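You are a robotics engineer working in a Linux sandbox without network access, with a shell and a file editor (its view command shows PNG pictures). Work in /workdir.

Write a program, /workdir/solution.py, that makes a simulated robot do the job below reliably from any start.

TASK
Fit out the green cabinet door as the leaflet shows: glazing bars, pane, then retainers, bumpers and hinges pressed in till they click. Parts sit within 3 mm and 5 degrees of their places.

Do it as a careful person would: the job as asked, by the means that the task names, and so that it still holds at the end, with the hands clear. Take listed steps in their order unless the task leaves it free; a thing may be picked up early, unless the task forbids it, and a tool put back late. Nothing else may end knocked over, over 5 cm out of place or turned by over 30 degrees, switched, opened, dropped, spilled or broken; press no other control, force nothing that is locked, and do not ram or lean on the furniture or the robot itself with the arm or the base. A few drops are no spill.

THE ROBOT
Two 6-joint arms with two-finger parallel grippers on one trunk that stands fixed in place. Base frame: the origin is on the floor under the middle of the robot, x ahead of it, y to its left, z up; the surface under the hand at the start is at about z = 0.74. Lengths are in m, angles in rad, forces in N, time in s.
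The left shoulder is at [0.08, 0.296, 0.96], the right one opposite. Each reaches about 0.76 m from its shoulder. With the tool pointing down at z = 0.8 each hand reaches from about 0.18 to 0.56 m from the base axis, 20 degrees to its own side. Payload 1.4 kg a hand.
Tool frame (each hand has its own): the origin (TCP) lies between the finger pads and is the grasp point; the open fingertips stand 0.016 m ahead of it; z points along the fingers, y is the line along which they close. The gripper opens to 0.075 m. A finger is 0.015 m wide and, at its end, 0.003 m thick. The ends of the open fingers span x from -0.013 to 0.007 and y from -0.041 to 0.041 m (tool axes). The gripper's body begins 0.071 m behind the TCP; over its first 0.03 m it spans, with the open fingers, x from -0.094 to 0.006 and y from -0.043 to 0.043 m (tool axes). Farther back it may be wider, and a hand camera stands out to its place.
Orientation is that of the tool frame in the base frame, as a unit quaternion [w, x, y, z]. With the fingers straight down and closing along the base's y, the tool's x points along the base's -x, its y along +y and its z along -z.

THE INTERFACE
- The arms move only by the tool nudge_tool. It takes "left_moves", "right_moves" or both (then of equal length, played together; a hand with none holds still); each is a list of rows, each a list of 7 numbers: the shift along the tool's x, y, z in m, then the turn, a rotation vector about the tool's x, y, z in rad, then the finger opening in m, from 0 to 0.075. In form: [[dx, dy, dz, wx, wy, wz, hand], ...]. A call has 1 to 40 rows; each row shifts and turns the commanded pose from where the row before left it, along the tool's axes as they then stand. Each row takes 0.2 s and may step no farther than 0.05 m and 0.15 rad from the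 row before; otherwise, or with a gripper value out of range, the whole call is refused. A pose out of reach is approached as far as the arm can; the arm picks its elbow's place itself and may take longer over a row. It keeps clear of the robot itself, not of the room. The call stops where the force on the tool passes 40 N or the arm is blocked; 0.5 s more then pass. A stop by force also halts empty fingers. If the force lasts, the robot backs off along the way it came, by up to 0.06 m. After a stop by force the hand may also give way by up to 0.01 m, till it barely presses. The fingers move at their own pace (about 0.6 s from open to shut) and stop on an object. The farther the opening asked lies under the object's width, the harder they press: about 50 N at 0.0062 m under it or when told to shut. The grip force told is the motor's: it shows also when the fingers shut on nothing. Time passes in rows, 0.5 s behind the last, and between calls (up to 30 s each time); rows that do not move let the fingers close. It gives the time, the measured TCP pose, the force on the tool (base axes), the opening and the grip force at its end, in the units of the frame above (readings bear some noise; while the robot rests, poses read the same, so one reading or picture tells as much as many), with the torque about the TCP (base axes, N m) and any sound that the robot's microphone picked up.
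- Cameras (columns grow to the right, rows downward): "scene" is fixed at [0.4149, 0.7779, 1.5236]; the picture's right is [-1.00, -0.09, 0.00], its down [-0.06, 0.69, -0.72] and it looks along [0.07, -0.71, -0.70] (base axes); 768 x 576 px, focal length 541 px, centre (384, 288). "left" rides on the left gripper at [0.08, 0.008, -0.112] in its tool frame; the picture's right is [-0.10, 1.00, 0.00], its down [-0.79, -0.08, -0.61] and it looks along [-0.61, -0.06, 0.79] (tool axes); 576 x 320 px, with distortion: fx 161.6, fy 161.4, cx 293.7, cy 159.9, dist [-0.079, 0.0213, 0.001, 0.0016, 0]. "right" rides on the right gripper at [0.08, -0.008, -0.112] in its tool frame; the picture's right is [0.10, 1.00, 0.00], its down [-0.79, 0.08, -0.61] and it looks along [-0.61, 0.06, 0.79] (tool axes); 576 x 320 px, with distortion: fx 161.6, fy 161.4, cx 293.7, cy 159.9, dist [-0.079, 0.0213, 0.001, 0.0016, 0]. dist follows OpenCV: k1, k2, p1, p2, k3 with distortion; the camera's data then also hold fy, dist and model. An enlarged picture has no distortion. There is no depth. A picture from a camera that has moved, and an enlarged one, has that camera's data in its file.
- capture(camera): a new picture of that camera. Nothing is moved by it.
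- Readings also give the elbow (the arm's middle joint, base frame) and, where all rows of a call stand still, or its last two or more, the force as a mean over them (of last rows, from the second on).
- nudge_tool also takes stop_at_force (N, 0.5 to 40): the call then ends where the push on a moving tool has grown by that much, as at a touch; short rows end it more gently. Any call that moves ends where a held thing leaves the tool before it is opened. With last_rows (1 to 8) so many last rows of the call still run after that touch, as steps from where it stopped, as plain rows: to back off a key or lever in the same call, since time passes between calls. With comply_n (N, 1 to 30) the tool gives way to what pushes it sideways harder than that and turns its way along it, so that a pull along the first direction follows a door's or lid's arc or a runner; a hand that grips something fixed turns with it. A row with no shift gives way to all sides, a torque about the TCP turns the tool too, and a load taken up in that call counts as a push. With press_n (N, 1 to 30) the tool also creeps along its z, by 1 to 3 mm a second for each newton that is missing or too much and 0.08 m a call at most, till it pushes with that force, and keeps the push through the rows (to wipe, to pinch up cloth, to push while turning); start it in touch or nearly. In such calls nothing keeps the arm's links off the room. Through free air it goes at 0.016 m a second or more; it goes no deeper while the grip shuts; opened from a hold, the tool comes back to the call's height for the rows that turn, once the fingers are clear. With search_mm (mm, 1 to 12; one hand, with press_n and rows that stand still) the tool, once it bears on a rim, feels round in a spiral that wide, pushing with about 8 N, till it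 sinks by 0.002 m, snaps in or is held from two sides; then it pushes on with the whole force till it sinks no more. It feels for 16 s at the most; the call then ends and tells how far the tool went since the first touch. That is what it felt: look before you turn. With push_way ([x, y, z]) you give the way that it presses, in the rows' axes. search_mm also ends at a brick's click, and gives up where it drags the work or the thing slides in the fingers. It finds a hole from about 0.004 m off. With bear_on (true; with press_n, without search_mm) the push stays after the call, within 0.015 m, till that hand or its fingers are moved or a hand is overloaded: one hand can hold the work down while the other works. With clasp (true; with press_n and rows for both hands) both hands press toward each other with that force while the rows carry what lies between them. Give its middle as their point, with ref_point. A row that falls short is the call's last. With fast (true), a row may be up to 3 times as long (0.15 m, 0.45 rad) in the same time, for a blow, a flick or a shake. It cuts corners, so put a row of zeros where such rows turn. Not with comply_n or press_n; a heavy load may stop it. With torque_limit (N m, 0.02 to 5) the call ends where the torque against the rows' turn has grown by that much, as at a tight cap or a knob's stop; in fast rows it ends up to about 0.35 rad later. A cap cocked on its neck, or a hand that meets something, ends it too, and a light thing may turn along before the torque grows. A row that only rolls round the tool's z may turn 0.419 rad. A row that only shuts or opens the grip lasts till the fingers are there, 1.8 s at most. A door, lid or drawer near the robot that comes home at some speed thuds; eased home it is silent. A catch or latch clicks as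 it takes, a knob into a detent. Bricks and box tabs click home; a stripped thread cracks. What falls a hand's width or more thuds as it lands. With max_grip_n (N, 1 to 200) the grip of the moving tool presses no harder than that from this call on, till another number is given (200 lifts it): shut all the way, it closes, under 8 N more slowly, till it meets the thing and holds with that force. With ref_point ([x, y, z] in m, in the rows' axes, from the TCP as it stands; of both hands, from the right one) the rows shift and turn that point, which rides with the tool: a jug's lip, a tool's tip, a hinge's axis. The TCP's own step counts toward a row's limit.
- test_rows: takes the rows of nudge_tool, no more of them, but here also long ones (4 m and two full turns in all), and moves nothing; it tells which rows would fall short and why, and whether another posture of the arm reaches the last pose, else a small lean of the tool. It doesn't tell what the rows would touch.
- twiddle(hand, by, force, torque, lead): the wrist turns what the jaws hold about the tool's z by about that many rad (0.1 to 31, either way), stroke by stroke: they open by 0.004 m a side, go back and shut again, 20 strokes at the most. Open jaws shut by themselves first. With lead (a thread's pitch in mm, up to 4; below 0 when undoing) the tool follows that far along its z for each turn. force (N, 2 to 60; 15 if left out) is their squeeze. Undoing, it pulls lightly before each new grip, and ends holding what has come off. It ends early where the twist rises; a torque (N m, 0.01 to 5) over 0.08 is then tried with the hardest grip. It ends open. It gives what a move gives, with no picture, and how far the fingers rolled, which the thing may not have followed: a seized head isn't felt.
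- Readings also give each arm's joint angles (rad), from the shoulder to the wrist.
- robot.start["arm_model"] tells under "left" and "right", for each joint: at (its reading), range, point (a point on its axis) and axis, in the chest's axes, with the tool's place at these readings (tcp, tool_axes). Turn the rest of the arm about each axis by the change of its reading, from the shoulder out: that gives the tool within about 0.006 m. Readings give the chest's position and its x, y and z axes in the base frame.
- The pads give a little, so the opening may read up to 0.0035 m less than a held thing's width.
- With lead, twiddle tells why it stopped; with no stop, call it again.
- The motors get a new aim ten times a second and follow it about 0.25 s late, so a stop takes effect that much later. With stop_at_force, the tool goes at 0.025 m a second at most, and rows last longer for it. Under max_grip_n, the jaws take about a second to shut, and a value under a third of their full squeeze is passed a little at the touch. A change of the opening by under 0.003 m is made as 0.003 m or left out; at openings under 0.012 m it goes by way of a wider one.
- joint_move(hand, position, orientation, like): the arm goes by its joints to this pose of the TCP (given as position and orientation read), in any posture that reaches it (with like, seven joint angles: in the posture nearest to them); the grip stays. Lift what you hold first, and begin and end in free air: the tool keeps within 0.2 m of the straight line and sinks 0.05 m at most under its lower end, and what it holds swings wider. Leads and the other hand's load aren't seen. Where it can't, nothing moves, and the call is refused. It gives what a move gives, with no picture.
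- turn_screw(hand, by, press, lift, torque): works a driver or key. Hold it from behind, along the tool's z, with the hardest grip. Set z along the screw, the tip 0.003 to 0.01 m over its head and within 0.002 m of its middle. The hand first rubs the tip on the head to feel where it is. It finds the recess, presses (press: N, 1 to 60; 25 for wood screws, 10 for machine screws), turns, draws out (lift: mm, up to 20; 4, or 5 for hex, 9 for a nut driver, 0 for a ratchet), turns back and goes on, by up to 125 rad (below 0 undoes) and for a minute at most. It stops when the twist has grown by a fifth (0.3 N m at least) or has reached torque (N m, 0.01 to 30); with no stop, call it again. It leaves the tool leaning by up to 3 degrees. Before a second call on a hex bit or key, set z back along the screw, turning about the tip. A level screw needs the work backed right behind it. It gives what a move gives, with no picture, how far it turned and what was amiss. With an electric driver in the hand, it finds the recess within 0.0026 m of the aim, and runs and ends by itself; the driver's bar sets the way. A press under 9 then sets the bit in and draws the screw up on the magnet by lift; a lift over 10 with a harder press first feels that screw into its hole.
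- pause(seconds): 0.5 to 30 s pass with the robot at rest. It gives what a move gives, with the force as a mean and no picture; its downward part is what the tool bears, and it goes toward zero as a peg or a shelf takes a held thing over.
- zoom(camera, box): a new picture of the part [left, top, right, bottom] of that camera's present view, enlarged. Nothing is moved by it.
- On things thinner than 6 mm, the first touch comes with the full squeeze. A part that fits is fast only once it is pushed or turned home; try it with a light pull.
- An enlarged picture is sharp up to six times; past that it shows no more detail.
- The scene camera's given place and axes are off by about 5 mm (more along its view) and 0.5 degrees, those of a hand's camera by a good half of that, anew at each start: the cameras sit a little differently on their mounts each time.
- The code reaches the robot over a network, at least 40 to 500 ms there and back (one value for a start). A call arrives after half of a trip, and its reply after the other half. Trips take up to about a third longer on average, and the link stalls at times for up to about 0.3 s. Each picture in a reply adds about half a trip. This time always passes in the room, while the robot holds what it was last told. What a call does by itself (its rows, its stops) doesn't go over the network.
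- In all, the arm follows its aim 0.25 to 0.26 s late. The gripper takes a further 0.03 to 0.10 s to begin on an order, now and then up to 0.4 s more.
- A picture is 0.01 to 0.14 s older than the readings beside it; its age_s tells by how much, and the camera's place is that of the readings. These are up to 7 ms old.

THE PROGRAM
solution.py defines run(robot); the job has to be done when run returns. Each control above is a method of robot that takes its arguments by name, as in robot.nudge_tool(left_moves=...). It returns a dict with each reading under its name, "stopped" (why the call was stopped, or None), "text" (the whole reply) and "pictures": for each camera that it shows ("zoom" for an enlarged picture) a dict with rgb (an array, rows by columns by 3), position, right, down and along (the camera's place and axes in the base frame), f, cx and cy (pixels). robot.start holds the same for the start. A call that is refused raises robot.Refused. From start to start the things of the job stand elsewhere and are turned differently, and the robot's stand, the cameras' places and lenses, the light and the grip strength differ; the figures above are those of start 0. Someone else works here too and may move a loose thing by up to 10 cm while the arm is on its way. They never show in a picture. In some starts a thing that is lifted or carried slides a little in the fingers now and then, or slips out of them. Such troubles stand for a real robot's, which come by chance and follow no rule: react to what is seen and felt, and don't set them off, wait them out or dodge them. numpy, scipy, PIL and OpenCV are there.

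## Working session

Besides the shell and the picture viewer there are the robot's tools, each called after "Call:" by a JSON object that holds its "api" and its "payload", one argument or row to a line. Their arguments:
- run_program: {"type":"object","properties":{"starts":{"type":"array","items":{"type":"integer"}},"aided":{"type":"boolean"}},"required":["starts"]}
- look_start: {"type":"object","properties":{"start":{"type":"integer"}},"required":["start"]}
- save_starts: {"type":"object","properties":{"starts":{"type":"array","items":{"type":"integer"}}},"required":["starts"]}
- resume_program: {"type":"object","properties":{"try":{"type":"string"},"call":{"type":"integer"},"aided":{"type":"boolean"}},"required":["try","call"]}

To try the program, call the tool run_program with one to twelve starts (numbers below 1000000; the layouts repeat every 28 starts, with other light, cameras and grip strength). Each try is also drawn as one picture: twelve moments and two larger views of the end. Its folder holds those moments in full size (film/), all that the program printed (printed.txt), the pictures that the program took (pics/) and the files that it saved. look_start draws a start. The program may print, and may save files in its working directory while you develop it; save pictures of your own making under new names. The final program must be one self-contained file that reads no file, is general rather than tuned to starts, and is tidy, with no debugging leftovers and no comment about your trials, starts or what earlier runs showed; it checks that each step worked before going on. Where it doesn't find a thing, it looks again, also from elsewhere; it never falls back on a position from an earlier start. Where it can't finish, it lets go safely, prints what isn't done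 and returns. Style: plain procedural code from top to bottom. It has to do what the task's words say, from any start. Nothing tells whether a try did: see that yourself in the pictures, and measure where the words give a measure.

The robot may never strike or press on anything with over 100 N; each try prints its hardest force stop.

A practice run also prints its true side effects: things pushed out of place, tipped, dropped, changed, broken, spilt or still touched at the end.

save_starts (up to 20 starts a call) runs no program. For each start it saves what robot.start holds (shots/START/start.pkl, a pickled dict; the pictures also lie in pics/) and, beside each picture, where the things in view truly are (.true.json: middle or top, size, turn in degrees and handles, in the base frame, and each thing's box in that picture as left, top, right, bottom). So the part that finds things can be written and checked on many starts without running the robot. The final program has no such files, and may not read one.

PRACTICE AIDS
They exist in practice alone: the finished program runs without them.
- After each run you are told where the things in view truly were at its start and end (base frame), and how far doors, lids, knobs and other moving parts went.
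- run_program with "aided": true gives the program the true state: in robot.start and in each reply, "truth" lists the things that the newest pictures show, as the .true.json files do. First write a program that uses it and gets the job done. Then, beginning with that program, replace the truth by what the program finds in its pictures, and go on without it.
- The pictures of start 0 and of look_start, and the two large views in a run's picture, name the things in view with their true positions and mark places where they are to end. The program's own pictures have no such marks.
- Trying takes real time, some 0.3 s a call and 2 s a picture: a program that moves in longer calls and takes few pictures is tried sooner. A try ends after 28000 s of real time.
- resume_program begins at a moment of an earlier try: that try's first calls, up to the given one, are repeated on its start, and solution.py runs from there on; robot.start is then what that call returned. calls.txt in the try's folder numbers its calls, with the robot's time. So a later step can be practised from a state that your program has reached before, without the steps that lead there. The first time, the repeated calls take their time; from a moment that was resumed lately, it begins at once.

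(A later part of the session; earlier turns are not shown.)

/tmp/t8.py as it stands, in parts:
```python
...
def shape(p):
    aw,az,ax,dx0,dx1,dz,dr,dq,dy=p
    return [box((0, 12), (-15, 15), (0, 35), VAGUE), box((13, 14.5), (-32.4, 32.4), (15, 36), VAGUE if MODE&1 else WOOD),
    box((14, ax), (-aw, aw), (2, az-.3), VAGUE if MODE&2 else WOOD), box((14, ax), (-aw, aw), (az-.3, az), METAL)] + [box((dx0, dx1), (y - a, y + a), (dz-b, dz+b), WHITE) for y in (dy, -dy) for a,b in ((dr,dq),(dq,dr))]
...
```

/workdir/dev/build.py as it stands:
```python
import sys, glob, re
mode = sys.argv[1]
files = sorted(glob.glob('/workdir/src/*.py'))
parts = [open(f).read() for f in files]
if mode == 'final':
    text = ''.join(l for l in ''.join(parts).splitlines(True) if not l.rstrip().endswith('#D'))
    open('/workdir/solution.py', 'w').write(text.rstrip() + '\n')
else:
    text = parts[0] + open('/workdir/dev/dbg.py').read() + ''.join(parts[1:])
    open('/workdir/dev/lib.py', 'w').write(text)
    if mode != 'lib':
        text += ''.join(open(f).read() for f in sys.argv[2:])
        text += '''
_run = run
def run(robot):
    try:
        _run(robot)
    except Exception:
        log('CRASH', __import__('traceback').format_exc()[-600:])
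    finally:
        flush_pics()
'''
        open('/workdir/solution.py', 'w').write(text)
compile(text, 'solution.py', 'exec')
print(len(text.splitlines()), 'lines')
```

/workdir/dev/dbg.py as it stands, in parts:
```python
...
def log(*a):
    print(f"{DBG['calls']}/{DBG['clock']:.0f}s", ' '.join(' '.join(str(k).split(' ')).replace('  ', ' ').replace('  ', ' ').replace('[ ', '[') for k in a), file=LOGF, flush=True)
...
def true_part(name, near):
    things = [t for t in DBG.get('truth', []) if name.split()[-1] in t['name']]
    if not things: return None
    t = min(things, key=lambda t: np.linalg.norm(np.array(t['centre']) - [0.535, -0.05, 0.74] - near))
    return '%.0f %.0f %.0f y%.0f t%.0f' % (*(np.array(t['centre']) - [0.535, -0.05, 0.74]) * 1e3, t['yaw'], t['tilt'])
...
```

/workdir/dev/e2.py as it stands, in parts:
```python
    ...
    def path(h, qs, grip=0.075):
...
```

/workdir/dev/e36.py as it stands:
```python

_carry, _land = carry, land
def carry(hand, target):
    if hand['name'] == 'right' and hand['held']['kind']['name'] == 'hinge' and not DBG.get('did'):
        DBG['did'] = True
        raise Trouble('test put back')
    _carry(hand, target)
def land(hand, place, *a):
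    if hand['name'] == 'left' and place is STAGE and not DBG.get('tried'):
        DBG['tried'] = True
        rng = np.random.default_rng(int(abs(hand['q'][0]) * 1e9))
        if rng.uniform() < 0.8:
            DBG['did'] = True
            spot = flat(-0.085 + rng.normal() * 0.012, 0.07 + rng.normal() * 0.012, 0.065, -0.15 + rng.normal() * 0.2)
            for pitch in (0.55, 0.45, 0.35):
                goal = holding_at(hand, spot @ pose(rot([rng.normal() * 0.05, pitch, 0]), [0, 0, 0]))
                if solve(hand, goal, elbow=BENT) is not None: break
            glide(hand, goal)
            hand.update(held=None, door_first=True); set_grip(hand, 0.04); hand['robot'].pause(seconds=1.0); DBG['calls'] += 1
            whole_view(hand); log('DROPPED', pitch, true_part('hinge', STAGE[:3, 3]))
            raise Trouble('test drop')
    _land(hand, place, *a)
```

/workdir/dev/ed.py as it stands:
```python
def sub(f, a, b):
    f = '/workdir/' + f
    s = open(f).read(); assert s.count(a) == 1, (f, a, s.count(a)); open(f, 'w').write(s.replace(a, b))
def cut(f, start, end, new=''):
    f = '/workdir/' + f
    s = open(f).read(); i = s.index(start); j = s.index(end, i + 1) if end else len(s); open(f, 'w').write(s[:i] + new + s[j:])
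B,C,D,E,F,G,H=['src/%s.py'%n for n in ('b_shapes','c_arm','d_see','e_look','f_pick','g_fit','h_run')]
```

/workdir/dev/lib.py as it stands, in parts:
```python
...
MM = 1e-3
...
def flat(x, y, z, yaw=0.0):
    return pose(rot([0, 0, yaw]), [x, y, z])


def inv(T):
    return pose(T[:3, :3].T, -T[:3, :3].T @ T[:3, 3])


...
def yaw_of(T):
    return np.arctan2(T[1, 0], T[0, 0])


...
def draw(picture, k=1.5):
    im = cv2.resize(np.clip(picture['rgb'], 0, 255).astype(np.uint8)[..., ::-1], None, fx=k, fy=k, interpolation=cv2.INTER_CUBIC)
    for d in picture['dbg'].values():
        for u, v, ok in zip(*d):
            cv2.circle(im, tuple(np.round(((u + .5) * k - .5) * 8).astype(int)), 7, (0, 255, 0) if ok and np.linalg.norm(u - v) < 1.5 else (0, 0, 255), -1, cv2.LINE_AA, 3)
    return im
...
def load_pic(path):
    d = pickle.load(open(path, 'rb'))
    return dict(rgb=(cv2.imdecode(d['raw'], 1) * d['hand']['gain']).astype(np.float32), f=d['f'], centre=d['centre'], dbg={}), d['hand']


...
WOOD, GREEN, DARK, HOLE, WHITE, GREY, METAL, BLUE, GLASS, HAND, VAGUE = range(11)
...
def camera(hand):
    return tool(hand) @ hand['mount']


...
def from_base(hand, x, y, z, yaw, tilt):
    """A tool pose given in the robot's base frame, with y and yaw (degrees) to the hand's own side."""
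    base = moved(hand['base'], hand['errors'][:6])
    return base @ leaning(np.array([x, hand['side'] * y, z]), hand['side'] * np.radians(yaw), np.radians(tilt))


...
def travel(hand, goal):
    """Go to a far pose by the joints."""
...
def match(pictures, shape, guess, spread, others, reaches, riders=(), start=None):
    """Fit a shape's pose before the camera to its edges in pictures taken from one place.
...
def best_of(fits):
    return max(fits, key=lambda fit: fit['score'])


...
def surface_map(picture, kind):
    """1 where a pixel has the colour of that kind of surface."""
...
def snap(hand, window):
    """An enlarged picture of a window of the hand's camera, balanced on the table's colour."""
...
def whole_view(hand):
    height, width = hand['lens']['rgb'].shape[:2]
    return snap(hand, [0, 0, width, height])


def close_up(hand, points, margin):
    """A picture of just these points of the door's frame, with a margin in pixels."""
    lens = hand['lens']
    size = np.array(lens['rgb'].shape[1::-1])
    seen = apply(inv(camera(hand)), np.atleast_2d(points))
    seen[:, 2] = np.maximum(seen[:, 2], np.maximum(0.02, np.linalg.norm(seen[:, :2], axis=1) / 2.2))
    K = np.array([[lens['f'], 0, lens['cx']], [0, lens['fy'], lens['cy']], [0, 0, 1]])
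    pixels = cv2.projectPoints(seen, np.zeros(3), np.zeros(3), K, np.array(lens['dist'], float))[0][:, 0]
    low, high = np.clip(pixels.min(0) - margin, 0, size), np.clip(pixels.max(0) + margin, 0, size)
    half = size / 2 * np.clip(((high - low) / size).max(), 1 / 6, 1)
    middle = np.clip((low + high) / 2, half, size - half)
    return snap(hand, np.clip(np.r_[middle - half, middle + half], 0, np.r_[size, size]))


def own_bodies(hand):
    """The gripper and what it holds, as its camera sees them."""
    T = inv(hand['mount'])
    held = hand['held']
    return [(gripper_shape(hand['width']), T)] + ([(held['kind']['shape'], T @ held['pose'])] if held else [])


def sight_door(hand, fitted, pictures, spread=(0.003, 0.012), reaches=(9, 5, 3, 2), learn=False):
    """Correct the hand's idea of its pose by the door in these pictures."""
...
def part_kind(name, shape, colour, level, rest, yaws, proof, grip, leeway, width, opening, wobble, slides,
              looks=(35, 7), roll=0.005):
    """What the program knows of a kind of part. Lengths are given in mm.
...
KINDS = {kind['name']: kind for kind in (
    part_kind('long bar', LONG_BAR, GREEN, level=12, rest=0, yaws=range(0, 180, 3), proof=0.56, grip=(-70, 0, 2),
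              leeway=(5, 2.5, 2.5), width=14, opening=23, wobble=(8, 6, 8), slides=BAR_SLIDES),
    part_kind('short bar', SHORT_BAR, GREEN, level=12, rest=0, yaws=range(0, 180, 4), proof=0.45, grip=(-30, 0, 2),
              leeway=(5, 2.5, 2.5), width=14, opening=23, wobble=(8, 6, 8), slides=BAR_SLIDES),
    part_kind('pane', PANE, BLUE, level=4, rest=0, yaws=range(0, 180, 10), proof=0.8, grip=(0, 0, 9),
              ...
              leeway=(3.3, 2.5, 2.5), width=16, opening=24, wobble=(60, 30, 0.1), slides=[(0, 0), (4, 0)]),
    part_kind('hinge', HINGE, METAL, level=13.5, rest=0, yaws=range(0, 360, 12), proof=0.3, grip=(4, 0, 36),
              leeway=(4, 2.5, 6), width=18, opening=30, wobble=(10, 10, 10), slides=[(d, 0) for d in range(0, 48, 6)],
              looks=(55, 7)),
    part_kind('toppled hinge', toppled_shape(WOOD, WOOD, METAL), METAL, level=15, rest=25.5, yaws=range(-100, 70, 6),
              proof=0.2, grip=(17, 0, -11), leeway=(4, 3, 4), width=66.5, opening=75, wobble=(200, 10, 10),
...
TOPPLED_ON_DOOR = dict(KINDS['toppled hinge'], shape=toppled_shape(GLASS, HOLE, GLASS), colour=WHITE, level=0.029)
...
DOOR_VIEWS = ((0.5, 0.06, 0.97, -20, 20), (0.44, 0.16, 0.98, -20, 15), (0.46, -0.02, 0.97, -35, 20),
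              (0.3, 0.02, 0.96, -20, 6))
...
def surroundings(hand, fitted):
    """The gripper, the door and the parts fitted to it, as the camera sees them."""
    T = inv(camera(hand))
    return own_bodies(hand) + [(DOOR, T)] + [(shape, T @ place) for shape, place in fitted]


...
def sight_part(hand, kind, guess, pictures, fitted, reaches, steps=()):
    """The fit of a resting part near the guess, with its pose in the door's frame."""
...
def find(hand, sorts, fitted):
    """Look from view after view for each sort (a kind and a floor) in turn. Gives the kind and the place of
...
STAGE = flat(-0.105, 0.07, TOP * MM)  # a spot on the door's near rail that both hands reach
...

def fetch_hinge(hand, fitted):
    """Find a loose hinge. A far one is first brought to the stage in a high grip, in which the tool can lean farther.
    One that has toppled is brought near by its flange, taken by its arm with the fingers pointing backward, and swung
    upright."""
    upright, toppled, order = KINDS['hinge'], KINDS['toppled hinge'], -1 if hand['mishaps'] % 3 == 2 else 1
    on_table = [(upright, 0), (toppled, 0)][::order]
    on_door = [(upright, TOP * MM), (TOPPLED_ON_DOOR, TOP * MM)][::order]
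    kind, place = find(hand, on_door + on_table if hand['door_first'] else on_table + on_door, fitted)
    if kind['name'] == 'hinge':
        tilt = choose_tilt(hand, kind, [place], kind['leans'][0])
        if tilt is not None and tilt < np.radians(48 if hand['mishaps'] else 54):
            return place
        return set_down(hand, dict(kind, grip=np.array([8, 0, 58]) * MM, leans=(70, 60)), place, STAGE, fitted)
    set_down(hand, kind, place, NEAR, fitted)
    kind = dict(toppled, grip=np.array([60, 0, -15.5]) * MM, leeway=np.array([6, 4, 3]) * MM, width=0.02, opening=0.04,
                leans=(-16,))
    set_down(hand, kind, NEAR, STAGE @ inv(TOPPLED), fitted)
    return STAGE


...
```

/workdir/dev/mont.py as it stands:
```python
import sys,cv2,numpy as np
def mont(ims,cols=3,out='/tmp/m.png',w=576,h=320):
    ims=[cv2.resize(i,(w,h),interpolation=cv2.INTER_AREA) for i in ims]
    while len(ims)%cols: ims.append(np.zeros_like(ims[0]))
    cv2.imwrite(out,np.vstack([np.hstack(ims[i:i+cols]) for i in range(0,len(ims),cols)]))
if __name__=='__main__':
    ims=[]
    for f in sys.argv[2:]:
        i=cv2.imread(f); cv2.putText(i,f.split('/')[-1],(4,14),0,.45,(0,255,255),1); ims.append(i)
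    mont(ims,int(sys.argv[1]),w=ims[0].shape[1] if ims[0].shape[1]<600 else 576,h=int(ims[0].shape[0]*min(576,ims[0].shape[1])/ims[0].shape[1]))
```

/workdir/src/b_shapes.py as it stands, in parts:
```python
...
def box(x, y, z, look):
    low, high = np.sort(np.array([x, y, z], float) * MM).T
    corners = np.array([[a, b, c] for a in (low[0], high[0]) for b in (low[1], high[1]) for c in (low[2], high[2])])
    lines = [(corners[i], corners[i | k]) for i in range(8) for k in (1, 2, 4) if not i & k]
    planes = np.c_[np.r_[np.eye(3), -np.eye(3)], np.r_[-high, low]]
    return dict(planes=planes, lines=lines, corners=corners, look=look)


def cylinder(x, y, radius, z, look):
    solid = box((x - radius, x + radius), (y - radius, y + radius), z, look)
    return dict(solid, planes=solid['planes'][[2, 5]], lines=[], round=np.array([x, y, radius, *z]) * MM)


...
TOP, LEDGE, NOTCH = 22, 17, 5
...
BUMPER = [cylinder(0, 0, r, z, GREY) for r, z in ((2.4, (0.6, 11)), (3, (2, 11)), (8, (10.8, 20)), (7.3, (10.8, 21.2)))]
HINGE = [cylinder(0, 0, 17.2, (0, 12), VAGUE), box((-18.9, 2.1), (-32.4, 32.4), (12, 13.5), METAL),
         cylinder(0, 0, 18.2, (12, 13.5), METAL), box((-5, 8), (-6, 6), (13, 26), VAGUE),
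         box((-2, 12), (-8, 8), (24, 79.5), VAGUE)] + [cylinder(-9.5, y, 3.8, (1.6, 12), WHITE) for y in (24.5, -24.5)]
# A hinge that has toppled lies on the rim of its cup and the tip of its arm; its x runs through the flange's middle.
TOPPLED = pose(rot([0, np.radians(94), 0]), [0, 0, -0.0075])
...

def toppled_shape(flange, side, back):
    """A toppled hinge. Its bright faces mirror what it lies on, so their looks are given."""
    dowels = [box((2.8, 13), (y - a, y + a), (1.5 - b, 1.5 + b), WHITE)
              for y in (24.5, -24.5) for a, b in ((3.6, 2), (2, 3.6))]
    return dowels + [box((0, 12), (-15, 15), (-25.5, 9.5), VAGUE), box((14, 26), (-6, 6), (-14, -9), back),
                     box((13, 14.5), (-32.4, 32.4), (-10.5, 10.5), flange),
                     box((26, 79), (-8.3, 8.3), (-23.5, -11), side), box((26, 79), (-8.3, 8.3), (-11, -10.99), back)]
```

```bash
cd /workdir; for s in 144 145 147 148 149; do echo "=== $s"; awk '/DROPPED/{p=1} p' runs/074_start$s/log.txt | grep -v "  door\|where\|CHECKP\|hover\|travel lead" | cut -c1-170 | head -34; done
```

```text
=== 144
501/772s DROPPED 0.35 -81 75 62 y-94 t4
501/772s TROUBLE test drop ['-81 75 62 y-94 t4', '137 432 40 y-102 t0']
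505/780s  cand hinge [117. 423.4] -12 0.88
505/780s  cand hinge [171. 123.4] -84 0.59
505/780s  cand hinge [-93. 65.4] -156 0.54
505/780s  part 0.34 10 [-90.5 62.7 22.2] [-1.2 3.5 0.2 -0. -0. -26.8] 0.06
505/780s  cand hinge [45. -90.6] -60 0.51
505/780s  part 0.12 6 [41.5 -88.8 21.7] [-3.3 -2.1 -0.3 -0. -0. 5.7] 0.04
505/780s  cand hinge [-113. -24.6] 0 0.5
505/780s  part 0.0 0 [-113. -24.6 22. ] [0. -0. -0. 0. 0. 0.] 0.0
505/780s  cand hinge [157. 77.4] 0 0.5
507/783s  cand hinge [-79.4 95.9] -12 0.51
507/783s  part 0.33 7 [-77.1 90.6 22.1] [3.3 -4.7 0.1 0.1 0. -20.2] 0.14
507/783s  cand hinge [-117.4 -106.1] -12 0.47
507/783s  cand hinge [-51.4 153.9] -96 0.46
507/783s  cand hinge [-75.4 33.9] -108 0.44
507/783s  cand hinge [0.6 153.9] -84 0.42
507/783s  cand hinge [-73.4 -4.1] -84 0.41
509/786s  cand toppled hinge [-33.6 141.7] -64 0.7
509/786s  part 0.07 4 [-34.7 141.4 47.5] [-0.2 -1.2 -0. -6.9 -0. -3.3] 0.02
509/786s  cand toppled hinge [-31.6 -98.3] 32 0.7
509/786s  part 0.0 0 [-34.8 -91.5 47.8] [0.9 7.4 0.3 166.2 0.2 -15.7] 0.0
509/786s  cand toppled hinge [-81.6 39.7] -76 0.7
509/786s  part 0.42 31 [-83.1 36. 47.8] [3.3 -2.4 0.3 -110.1 0.1 -3.3] 0.34
509/786s  cand toppled hinge [80.4 417.7] -16 0.66
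509/786s  cand toppled hinge [-81.6 105.7] -76 0.62
509/786s  part 0.26 15 [-79.9 102. 47.8] [4. 0.8 0.3 157. -0.3 35.3] 0.11
509/786s  cand toppled hinge [-109.6 51.7] 2 0.61
509/786s  part 0.18 16 [-109.2 57.8 47.6] [0.6 6.1 0.1 57.1 0.2 -48.2] 0.09
511/790s  cand toppled hinge [-111.4 128.5] 38 0.73
511/790s  part 0.18 15 [-113. 128.4 47.5] [-1.3 0.9 0. 118.8 0.1 4.8] 0.17
511/790s  cand toppled hinge [-145.4 158.5] -88 0.59
511/790s  cand toppled hinge [-117.4 76.5] -4 0.56
511/790s  part 0.43 23 [-117. 76.9 47.5] [0.4 0.5 -0. -38.3 -0. -29.5] 0.36
=== 145
538/750s DROPPED 0.35 -21 61 38 y-100 t93
538/750s TROUBLE test drop ['-21 61 38 y-100 t93', '73 451 40 y-83 t0']
542/757s  cand hinge [53.8 438.7] 12 0.67
542/757s  cand hinge [-68.2 102.7] 0 0.61
542/757s  part 0.71 35 [-67. 102.4 22. ] [1.2 -0.3 0. 0. 0. -0.5] 0.56
542/757s  cand hinge [47.8 118.7] 48 0.53
542/757s  part 0.0 0 [49.1 117.4 22.1] [-0.1 -1.8 0.1 0. 0. 6.1] 0.0
542/757s  cand hinge [-114.2 2.7] 0 0.5
542/757s  cand hinge [-22.2 46.7] -108 0.47
542/757s  cand hinge [-70.2 30.7] -144 0.46
544/760s  cand hinge [-73.2 109.2] 144 0.58
544/760s  part 0.0 0 [-72.1 101. 22. ] [-5.7 6. 0. 0. -0. 18.3] 0.0
544/760s  cand hinge [-77.2 15.2] 96 0.49
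544/760s  cand hinge [-117.2 -102.8] -12 0.48
544/760s  cand hinge [-11.2 119.2] -36 0.48
544/760s  cand hinge [-79.2 -8.8] -108 0.46
544/760s  cand hinge [-63.2 35.2] 36 0.44
546/763s  cand toppled hinge [-62.5 68.3] -10 0.84
546/763s  part 0.9 65 [-61.5 67.2 47.2] [1.1 -0.9 -0.3 -23. 0.2 16.9] 0.64
546/763s  cand toppled hinge [-86.5 38.3] -64 0.79
546/763s  part 0.53 31 [-84.6 36.2 47.8] [2.7 0.7 0.3 58.2 -0. -7.9] 0.49
546/763s  cand toppled hinge [-24.5 68.3] -88 0.69
546/763s  part 0.41 27 [-32.1 71.8 48.9] [-3.8 -7.5 1.4 -245.6 0. -14.7] 0.36
546/763s  cand toppled hinge [-8.5 122.3] 38 0.66
546/763s  cand toppled hinge [-6.5 94.3] -34 0.66
546/763s  part 0.0 0 [-6. 93. 47.6] [1.1 -0.9 0.1 -28.9 -0. 7.8] 0.0
546/763s  cand toppled hinge [-32.5 -101.7] 38 0.65
546/763s  part 0.13 7 [-32.1 -97.4 47.3] [2.9 3.2 -0.2 28.5 0.1 -0.5] 0.05
547/763s PICK left toppled hinge [-61.5 67.2 47.2] yaw -9 tilt 29
554/771s  part 0.7 72 [-60. 66.2 48.8] [1.6 -0.7 1.6 -5. -0. -19.4] 0.54
557/773s  part 0.76 87 [-60.1 66.5 48.5] [-0.2 0.3 -0.3 -22.7 0.1 -11.2] 0.54
562/782s  grasp miss [0.6 -0.2 -0. ]
563/783s  width 0.065 58.6 [16.2 0.2 -2.7]
566/786s  held 0.32 37 [-0.1 -0.5 -0. 13.2 5.6 4.5] slid 0.35 41 [-0.5 -0.5 -1.2 65.7 -9.8 -0.2]
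=== 147
493/784s DROPPED 0.45 -7 73 39 y-91 t92
493/784s TROUBLE test drop ['-7 73 39 y-91 t92', '146 445 40 y-78 t0']
497/791s  cand hinge [121.5 434.6] 12 0.87
497/791s  cand hinge [-62.5 100.6] 0 0.54
497/791s  part 0.0 0 [-62.5 100.6 22. ] [0. 0. -0. 0. 0. 0.] 0.0
497/791s  cand hinge [-72.5 0.6] -96 0.53
497/791s  cand hinge [45.5 -91.4] -48 0.5
497/791s  part 0.23 12 [43.6 -90.1 21.8] [-2.2 -0.6 -0.2 0.2 0. -45.4] 0.11
497/791s  cand hinge [-66.5 62.6] 0 0.49
497/791s  cand hinge [55.5 18.6] 84 0.48
499/794s  cand hinge [-61.3 105.6] -84 0.59
499/794s  part 0.0 0 [-56.5 102.9 22.2] [3.2 4.5 0.2 -0.1 0.1 -23. ] 0.0
499/794s  cand hinge [-69.3 41.6] -132 0.49
499/794s  cand hinge [-77.3 -8.4] 36 0.49
499/794s  cand hinge [-21.3 119.6] -60 0.45
499/794s  cand hinge [-75.3 15.6] 96 0.43
499/794s  cand hinge [-85.3 107.6] 144 0.37
501/798s  cand toppled hinge [-49. 67.9] -4 0.84
501/798s  part 0.84 66 [-47. 66.1 47.6] [2.1 -1.7 0.1 12.6 0.3 68.9] 0.65
501/798s  cand toppled hinge [-95. -0.1] 32 0.62
501/798s  cand toppled hinge [179. 441.9] 2 0.59
501/798s  cand toppled hinge [161. 473.9] -88 0.58
501/798s  cand toppled hinge [185. 491.9] -16 0.54
501/798s  cand toppled hinge [211. 471.9] -94 0.53
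502/798s PICK left toppled hinge [-47. 66.1 47.6] yaw 0 tilt 29
509/807s  part 0.66 67 [-45.4 65. 47.9] [1.6 -1.1 0.4 -26.8 0.1 -32.2] 0.42
512/810s  part 0.66 79 [-44.9 64.9 47.4] [0.5 -0.1 -0.5 -30.9 0.1 0.3] 0.4
515/817s  grasp miss [1.5 -0.7 1.2]
516/818s  width 0.0647 58.3 [17.4 0.7 -2.1]
519/822s  held 0.43 59 [0.8 -0.3 0.4 -18.2 0.5 -2.9] slid 0.48 63 [0.9 -0.4 0.2 -13.6 -36.2 3. ]
519/822s  up [-8.2 64.4 132. ] 1 truth -10 67 129 y-90 t95
524/832s  held 0.53 80 [0.5 -0.4 0.5 -9.8 9.1 9.1] slid 0.59 88 [0.2 -0.6 0.8 3.8 11.9 25.5]
524/832s  at [-1.3 -0.1 9.7 -0.7 10.2 17.1] truth -164 267 25 y-177 t94 est [-164.4 266.9 27.3] 1
529/843s  set [-0.9 0.2 1.4 -0. 6.9 -0.3] [-1.4, -0.3, 2.7]
=== 148
532/696s DROPPED 0.35 -85 74 62 y-83 t0
532/696s TROUBLE test drop ['134 316 40 y-112 t0', '-85 74 62 y-83 t0']
536/703s  cand hinge [112.6 312.5] -24 0.85
536/703s  cand hinge [-69.4 20.5] 96 0.57
536/703s  part 0.45 14 [-68.9 25.1 21.8] [4.4 -1. -0.2 0.2 0. 90.1] 0.23
536/703s  cand hinge [-97.4 72.5] -168 0.53
536/703s  part 0.67 18 [-98.7 73.3 22. ] [1.1 -1. -0. 0. 0. -6.9] 0.46
536/703s  cand hinge [46.6 102.5] 180 0.53
536/703s  part 0.44 12 [46.8 103.3 22. ] [-0.2 -0.8 -0. 0. -0. 2.5] 0.1
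536/703s  cand hinge [-65.4 -75.5] 0 0.51
536/703s  part 0.4 16 [-66.2 -74.1 21.9] [-0.7 1.4 -0.1 -0. -0. -2.3] 0.08
536/703s  cand hinge [44.6 -91.5] -48 0.5
536/703s  part 0.09 4 [44.6 -89.9 21.9] [-1.1 1.1 -0.1 0. -0. -3.4] 0.02
538/706s  cand hinge [-77.7 95.9] -24 0.54
538/706s  part 0.39 7 [-73.4 95.4 22.2] [4.2 1.3 0.2 -0. 0. 9.7] 0.33
538/706s  cand hinge [-5.7 119.9] -12 0.5
538/706s  cand hinge [-55.7 111.9] 48 0.48
538/706s  cand hinge [102.3 297.9] -24 0.47
538/706s  cand hinge [-75.7 13.9] 96 0.47
538/706s  cand hinge [-77.7 -10.1] -108 0.43
540/709s  cand toppled hinge [44.9 47. ] 8 0.5
540/709s  part 0.22 7 [41.2 45.3 47.3] [-3.9 -1.2 -0.2 36.1 0. -15.7] 0.08
540/709s  cand toppled hinge [96.9 287. ] 2 0.49
540/709s  cand toppled hinge [58.9 317. ] -88 0.47
540/709s  cand toppled hinge [-99.1 55. ] -10 0.47
540/709s  cand toppled hinge [-35.1 -109. ] -88 0.47
540/709s  cand toppled hinge [98.9 337. ] -4 0.47
542/712s  cand toppled hinge [-136. 89.7] -88 0.5
542/712s  cand toppled hinge [-38. 111.7] 2 0.49
542/712s  cand toppled hinge [-96. 63.7] 50 0.48
542/712s  cand toppled hinge [2. 153.7] -64 0.47
542/712s  cand toppled hinge [-72. 11.7] -94 0.47
542/712s  cand toppled hinge [-42. 143.7] -88 0.47
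544/715s  part 0.41 14 [50.2 712.3 -0.1] [-0.3 2.4 -0.1 -0.1 -0. -0.5] 0.23
=== 149
541/824s DROPPED 0.35 -87 80 62 y-116 t0
541/824s TROUBLE test drop ['-87 80 62 y-116 t0', '161 426 40 y-110 t0']
545/832s  cand hinge [134.6 415.7] -24 0.85
545/832s  cand hinge [-89.4 81.7] -24 0.61
545/832s  part 0.61 23 [-88.3 82.5 22.2] [0.6 1.2 0.2 -0.1 -0. -37.6] 0.37
545/832s  cand hinge [144.6 253.7] 144 0.57
545/832s  cand hinge [-115.4 -18.3] 0 0.55
545/832s  part 0.0 0 [-115.4 -18.3 22. ] [0. -0. 0. 0. 0. 0.] 0.0
545/832s  cand hinge [242.6 263.7] -84 0.53
545/832s  cand hinge [162.6 91.7] 12 0.51
547/835s  cand hinge [-70.3 117.3] 108 0.55
547/835s  part 0.0 0 [-68.4 109. 22.1] [-8.5 0.8 0.1 0. -0. 5.3] 0.0
547/835s  cand hinge [-118.3 -96.7] 132 0.52
547/835s  part 0.0 0 [-118.3 -96.7 22. ] [-0. 0. 0. 0. -0. -0.] 0.0
547/835s  cand hinge [-78.3 -4.7] 48 0.48
547/835s  cand hinge [-88.3 77.3] -24 0.47
547/835s  cand hinge [-26.3 119.3] -72 0.41
547/835s  cand hinge [-84.3 53.3] -96 0.4
549/838s  cand toppled hinge [-86.3 123.1] -58 0.68
549/838s  part 0.17 10 [-85.5 121.5 47.6] [1.9 -0.1 0.1 66.5 0.1 16.8] 0.08
549/838s  cand toppled hinge [-84.3 41.1] -70 0.66
549/838s  part 0.5 26 [-86.1 39.9 47.3] [0.6 -2.1 -0.2 16.2 -0.1 86. ] 0.44
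549/838s  cand toppled hinge [-34.3 -96.9] 38 0.66
549/838s  part 0.0 0 [-34.8 -92.9 47.6] [2. 3.4 0.1 191.8 -0.9 -53.6] 0.0
549/838s  cand toppled hinge [-38.3 145.1] -70 0.65
549/838s  part 0.11 6 [-36.1 145.7 47.6] [0.3 2.3 0.1 11.1 0. 10.3] 0.05
549/838s  cand toppled hinge [-8.3 121.1] 32 0.64
549/838s  cand toppled hinge [101.7 415.1] -22 0.63
551/842s  cand toppled hinge [-114.8 128.4] 32 0.74
551/842s  part 0.17 15 [-114.7 124.9 47.8] [-1.8 -3.  0.3 -107.2 0.1 -11.6] 0.12
551/842s  cand toppled hinge [-144.8 160.4] -88 0.58
551/842s  cand toppled hinge [-94.8 158.4] -94 0.55
551/842s  cand toppled hinge [-122.8 34.4] 2 0.55
551/842s  part 0.19 13 [-121.7 30.9 47.1] [1. -3.5 -0.4 148.8 -0.2 -51.6] 0.08
```

```bash
cd /workdir; python3 dev/build.py lib; awk '/test put back/{p=1} p' runs/074_start146/log.txt | grep -v "  door\|where\|CHECKP\|hover\|travel lead" | cut -c1-170 | head -14; cat > /tmp/t2.py <<'E'
import sys
sys.path.insert(0,'/workdir/dev')
from lib import *
from mont import mont
ims=[]
for s,ns in ((144,(505,507)),(148,(536,538)),(149,(545,547))):
    for n in ns:
        pic,hand=load_pic(f'/workdir/runs/074_start{s}/my/{n:04d}.pkl')
        im=np.clip(pic['rgb'],0,255).astype(np.uint8)[...,::-1].copy()
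        ims.append(im)
    pic,hand=load_pic(f'/workdir/runs/074_start{s}/my/{ns[0]:04d}.pkl')
    ims.append(np.repeat((surface_map(pic,METAL)*120+surface_map(pic,WHITE)*120).astype(np.uint8)[...,None],3,2))
mont(ims,3,w=576,h=320)
E
python3 /tmp/t2.py
```

```text
1688 lines
598/948s TROUBLE test put back ['164 318 40 y-76 t0', '-107 69 154 y-90 t1']
615/980s  cand hinge [141.3 317.1] 12 0.86
615/980s  cand hinge [-114.7 71.1] 180 0.7
615/980s  part 0.74 17 [-117.5 71.5 22. ] [2.9 -0.4 -0. 0. 0. 9.9] 0.53
615/980s  cand hinge [195.3 219.1] 120 0.63
615/980s  cand hinge [-68.7 7.1] -84 0.56
615/980s  cand hinge [47.3 105.1] 180 0.56
615/980s  part 0.68 13 [47.9 105.2 22. ] [-0.6 -0.1 0. -0. 0. -4.6] 0.36
615/980s  cand hinge [-62.7 103.1] 0 0.52
615/980s  part 0.63 15 [-64.7 105.1 22. ] [-2. 2. -0. -0. -0. -16.5] 0.4
617/983s  cand hinge [-103.1 68.7] 0 0.7
617/983s  part 0.88 29 [-101.5 68.8 22.2] [1.6 0.1 0.2 0. 0.1 -1.4] 0.76
617/983s  cand hinge [-75.1 8.7] 84 0.56
617/983s  cand hinge [-71.1 106.7] 144 0.52
```

View /tmp/m.png

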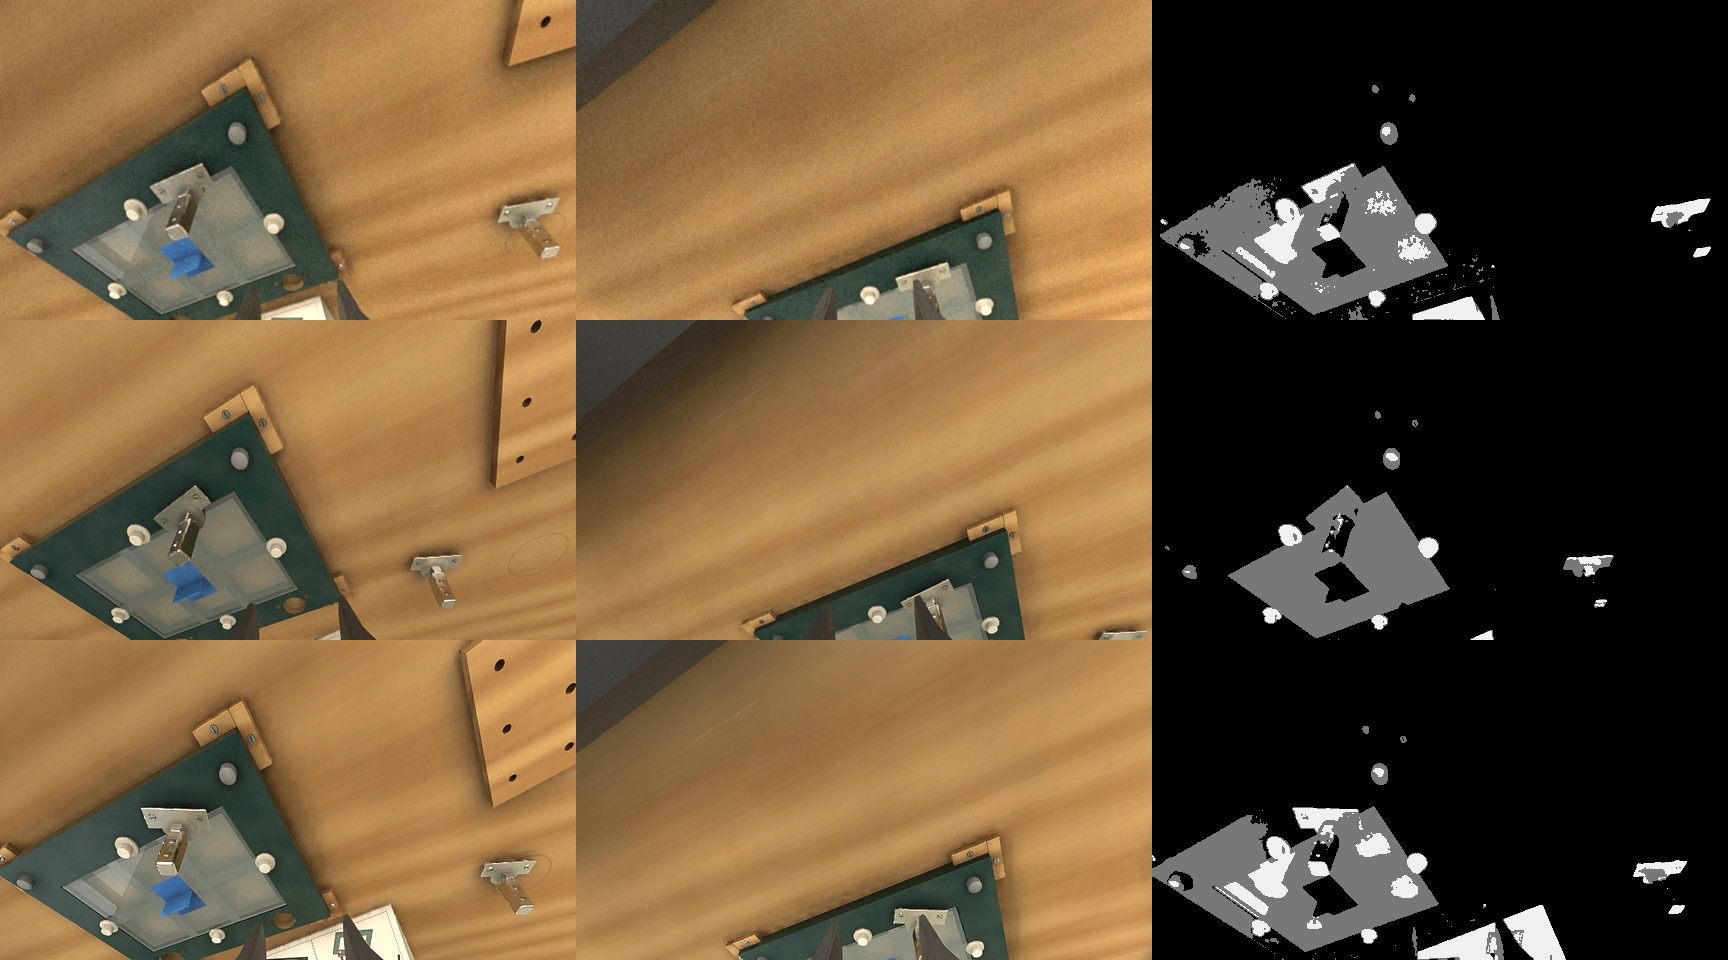

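```bash
cd /workdir; cat > /tmp/t3.py <<'E'
import sys, itertools, glob, time
sys.path.insert(0,'/workdir/dev')
from lib import *
import lib
from mont import mont
from multiprocessing import Pool
N='WOOD, GREEN, DARK, HOLE, WHITE, GREY, METAL, BLUE, GLASS, HAND, VAGUE'.split(', ')
cases=[('074_start144',505,(-86,75,-4)),('074_start148',536,(-85,74,7)),('074_start149',545,(-87,80,-26)),('074_start146',615,(-103,69,0)),
       ('074_start145',542,None),('074_start147',497,None),('073_start140',621,None)]
k0=KINDS['hinge']
def one(a):
    (run,n,truth),arm,fl=a
    ck=sorted(glob.glob(f'/workdir/runs/{run}/ck_done10.pkl'))[0]
    fitted=pickle.load(open(ck,'rb'))[1][-1]
    pic,hand=load_pic(f'/workdir/runs/{run}/my/{n:04d}.pkl'); hand['robot']=None
    sight_door(hand,fitted,[pic],(0.005,0.02),(12,8,5,3))
    S=[dict(s) for s in k0['shape']]
    S[4]['look']=arm; S[1]['look']=S[2]['look']=fl
    kind=dict(k0,shape=S,proof=-1)
    t=time.time()
    fits=[sight_part(hand,kind,STAGE@flat(x,y,0,w),[pic],fitted,(16,12,8,5,3,2)) for x in (0,0.025) for y in (-0.02,0,0.02) for w in (-0.3,0,0.3)]
    f=best_of(fits)
    if arm==HOLE and fl==METAL:
        match([pic],S,inv(camera(hand))@f['pose'],[1e-4]*6,surroundings(hand,fitted),(3,)); cv2.imwrite(f'/tmp/o_{run}.png',draw(pic,2.5)[250:800,150:900])
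    return '%s %.2f %.2f %d s%.0f (%.0f %.0f %.0f)'%(truth,f['share'],f['weakest'],f['count'],f['score'],*f['pose'][:2,3]*1e3,np.degrees(yaw_of(f['pose'])))
if __name__=='__main__':
  with Pool(7) as p:
    for arm,fl in ((VAGUE,METAL),(HOLE,METAL),(DARK,METAL),(WOOD,METAL),(HOLE,GLASS)):
        print(N[arm],N[fl]); print('   '+'\n   '.join(p.map(one,[(c,arm,fl) for c in cases])))
  mont([cv2.imread(f'/tmp/o_{c[0]}.png') for c in cases[:6]],3,w=600,h=440)
E
OMP_NUM_THREADS=1 python3 /tmp/t3.py
```

```text
VAGUE METAL
   (-86, 75, -4) 0.77 0.64 34 s26 (-83 76 -4)
   (-85, 74, 7) 0.83 0.72 34 s28 (-84 74 7)
   (-87, 80, -26) 0.56 0.34 24 s15 (-86 80 -26)
   (-103, 69, 0) 0.97 0.91 36 s35 (-102 69 0)
   None 0.50 0.12 22 s13 (-66 79 -0)
   None 0.64 0.38 25 s17 (-65 79 -0)
   None 0.51 0.45 20 s12 (-66 42 2)
HOLE METAL
   (-86, 75, -4) 0.71 0.56 67 s52 (-83 76 -4)
   (-85, 74, 7) 0.72 0.65 67 s52 (-84 74 7)
   (-87, 80, -26) 0.65 0.55 63 s44 (-86 80 -26)
   (-103, 69, 0) 0.77 0.52 69 s59 (-102 69 0)
   None 0.33 0.19 30 s15 (-66 88 -0)
   None 0.35 0.22 34 s17 (-65 79 0)
   None 0.20 0.14 20 s8 (-75 74 20)
DARK METAL
   (-86, 75, -4) 0.59 0.47 57 s38 (-83 76 -4)
   (-85, 74, 7) 0.65 0.54 59 s43 (-84 74 7)
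   (-87, 80, -26) 0.29 0.20 28 s13 (-86 80 -26)
   (-103, 69, 0) 0.64 0.51 55 s43 (-102 69 0)
   None 0.31 0.13 31 s15 (-66 80 -0)
   None 0.43 0.27 44 s25 (-65 92 0)
   None 0.20 0.14 21 s9 (-105 91 -0)
WOOD METAL
   (-86, 75, -4) 0.60 0.53 58 s42 (-83 76 -4)
   (-85, 74, 7) 0.65 0.57 61 s45 (-84 74 7)
   (-87, 80, -26) 0.67 0.57 66 s47 (-86 80 -26)
   (-103, 69, 0) 0.72 0.53 63 s52 (-102 69 0)
   None 0.30 0.16 27 s13 (-66 88 -0)
   None 0.39 0.27 37 s20 (-65 79 0)
   None 0.19 0.07 19 s7 (-66 72 -0)
HOLE GLASS
   (-86, 75, -4) 0.82 0.67 68 s57 (-83 76 -4)
   (-85, 74, 7) 0.77 0.71 72 s57 (-84 74 6)
   (-87, 80, -26) 0.83 0.68 62 s49 (-86 81 -26)
   (-103, 69, 0) 0.79 0.54 69 s60 (-102 69 0)
   None 0.40 0.23 29 s16 (-66 88 -0)
   None 0.46 0.25 38 s23 (-66 90 0)
   None 0.26 0.15 20 s9 (-66 72 -0)
```

View /tmp/m.png

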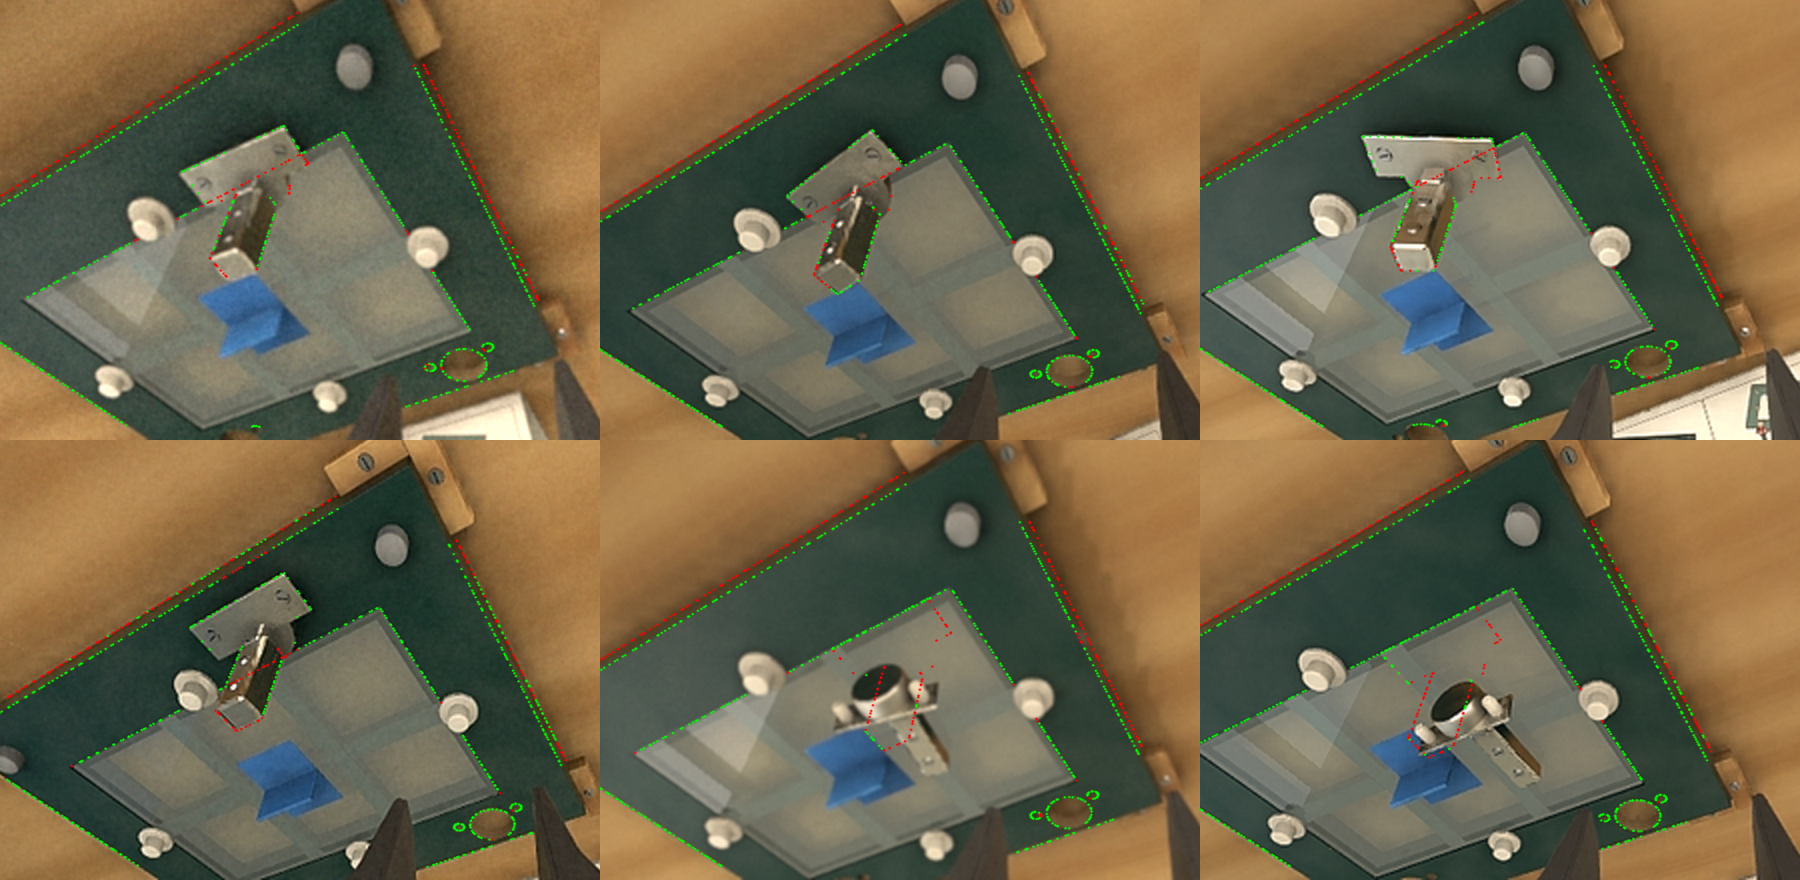

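```bash
cd /workdir; PYTHONPATH=dev python3 - <<'E'
from ed import *
cut(B,"HINGE = [cylinder(0, 0, 17.2","# A hinge that has toppled","")
sub(B,'''def toppled_shape(flange, side, back):
    """A toppled hinge. Its bright faces mirror what it lies on, so their looks are given."""
''','''def hinge_shape(flange, arm):
    """A hinge. Its bright faces mirror what is around it, so their looks are given."""
    dowels = [cylinder(-9.5, y, 3.8, (1.6, 12), WHITE) for y in (24.5, -24.5)]
    return [cylinder(0, 0, 17.2, (0, 12), VAGUE), box((-18.9, 2.1), (-32.4, 32.4), (12, 13.5), flange),
            cylinder(0, 0, 18.2, (12, 13.5), flange), box((-5, 8), (-6, 6), (13, 26), VAGUE),
            box((-2, 12), (-8, 8), (24, 79.5), arm)] + dowels


def toppled_shape(flange, side, back):
''')
sub(F,"""    part_kind('hinge', HINGE, METAL, level=13.5, rest=0, yaws=range(0, 360, 12), proof=0.3, grip=(4, 0, 36),
              leeway=(4, 2.5, 6), width=18, opening=30, wobble=(10, 10, 10), slides=[(d, 0) for d in range(0, 48, 6)],
              looks=(55, 7)),
""","""    part_kind('hinge', hinge_shape(METAL, VAGUE), METAL, level=13.5, rest=0, yaws=range(0, 360, 12), proof=0.3,
              grip=(4, 0, 36), leeway=(4, 2.5, 6), width=18, opening=30, wobble=(10, 10, 10),
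              slides=[(d, 0) for d in range(0, 48, 6)], looks=(55, 7)),
""")
sub(H,'''def fetch_hinge(hand, fitted):''','''def look_at_stage(hand, fitted):
    """The place of a hinge that stands on or near the stage, or None. It is as pale as the pane, so only edges tell."""
    travel(hand, from_base(hand, *DOOR_VIEWS[0]))
    pictures = [survey_view(hand)]
    sight_door(hand, fitted, pictures, (0.005, 0.02), (12, 8, 5, 3))
    kind = dict(KINDS['hinge'], shape=hinge_shape(GLASS, HOLE))
    guesses = [STAGE @ flat(x, y, 0, yaw) for x in (0, 0.025) for y in (-0.02, 0, 0.02) for yaw in (-0.3, 0, 0.3)]
    fit = best_of(sight_part(hand, kind, guess, pictures, fitted, (16, 12, 8, 5, 3, 2)) for guess in guesses)
    log('STAGE LOOK', round(fit['share'], 2), fit['count'], fit['pose'][:3, 3] * 1e3, true_part('hinge', STAGE[:3, 3]))  #D
    return fit['pose'] if fit['share'] > 0.6 else None


def fetch_hinge(hand, fitted):''')
cut(H,"    upright, toppled, order =","    if kind['name'] == 'hinge':\n        tilt","""    kind, toppled = KINDS['hinge'], KINDS['toppled hinge']
    place = look_at_stage(hand, fitted) if hand['door_first'] else None
    if place is None:
        sorts = [(kind, 0), (toppled, 0)][::-1 if hand['mishaps'] % 3 == 2 else 1]
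        sorts.insert(0 if hand['door_first'] else len(sorts), (TOPPLED_ON_DOOR, TOP * MM))
        kind, place = find(hand, sorts, fitted)
""")
sub(F,"""    height, width = hand['lens']['rgb'].shape[:2]
    picture = snap(hand, [width / 4, 0, 3 * width / 4, height / 2])
    hidden, ease, found = own_bodies(hand), 0, []
""","""    picture, hidden, ease, found = survey_view(hand), own_bodies(hand), 0, []
""")
sub(E,'''def close_up(hand, points, margin):''','''def survey_view(hand):
    """The part of the view that shows what lies under the hand."""
    height, width = hand['lens']['rgb'].shape[:2]
    return snap(hand, [width / 4, 0, 3 * width / 4, height / 2])


def close_up(hand, points, margin):''')
E
grep -n "HINGE\b" src/*.py dev/dbg.py; python3 dev/build.py dev dev/e36.py; awk '/DROPPED/{p=1} p' runs/074_start149/log.txt | grep  "PICK\|TROUBLE\|where" | cut -c1-200 | head -8
```

```text
1741 lines
541/824s TROUBLE test drop ['-87 80 62 y-116 t0', '161 426 40 y-110 t0']
541/824s  where land < set_down < fit_part [array([638.9, 1053.9, 715.9, 1203.7, 1740.2, 288.3]), array([-420.2, 67.8, 1674.2, 1230.8, 1568. , 68.3])]
556/849s PICK left hinge [156.3 429.9 0. ] yaw -21 tilt 70
570/874s TROUBLE a part slipped out of the left hand ['-87 80 62 y-116 t0', '218 374 18 y-127 t91']
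570/874s  where play < follow < glide < pick < set_down < fetch_hinge < fit_part [array([-212.1, 896.4, 1302.1, -179.6, 1085.4, -262.1]), array([-420.2, 67.8, 1674.2, 1230.8, 1568. , 68.3])]
586/902s TROUBLE the toppled hinge is out of reach ['-87 80 62 y-116 t0', '218 374 18 y-127 t91']
586/902s  where take_hold < pick < set_down < fetch_hinge < fit_part [array([-10.1, 464.4, 1214.4, 1193.3, 1645.8, -37.6]), array([-420.2, 67.8, 1674.2, 1230.8, 1568. , 68.3])]
610/946s TROUBLE the toppled hinge is out of reach ['-87 80 62 y-116 t0', '218 374 18 y-127 t91']
```

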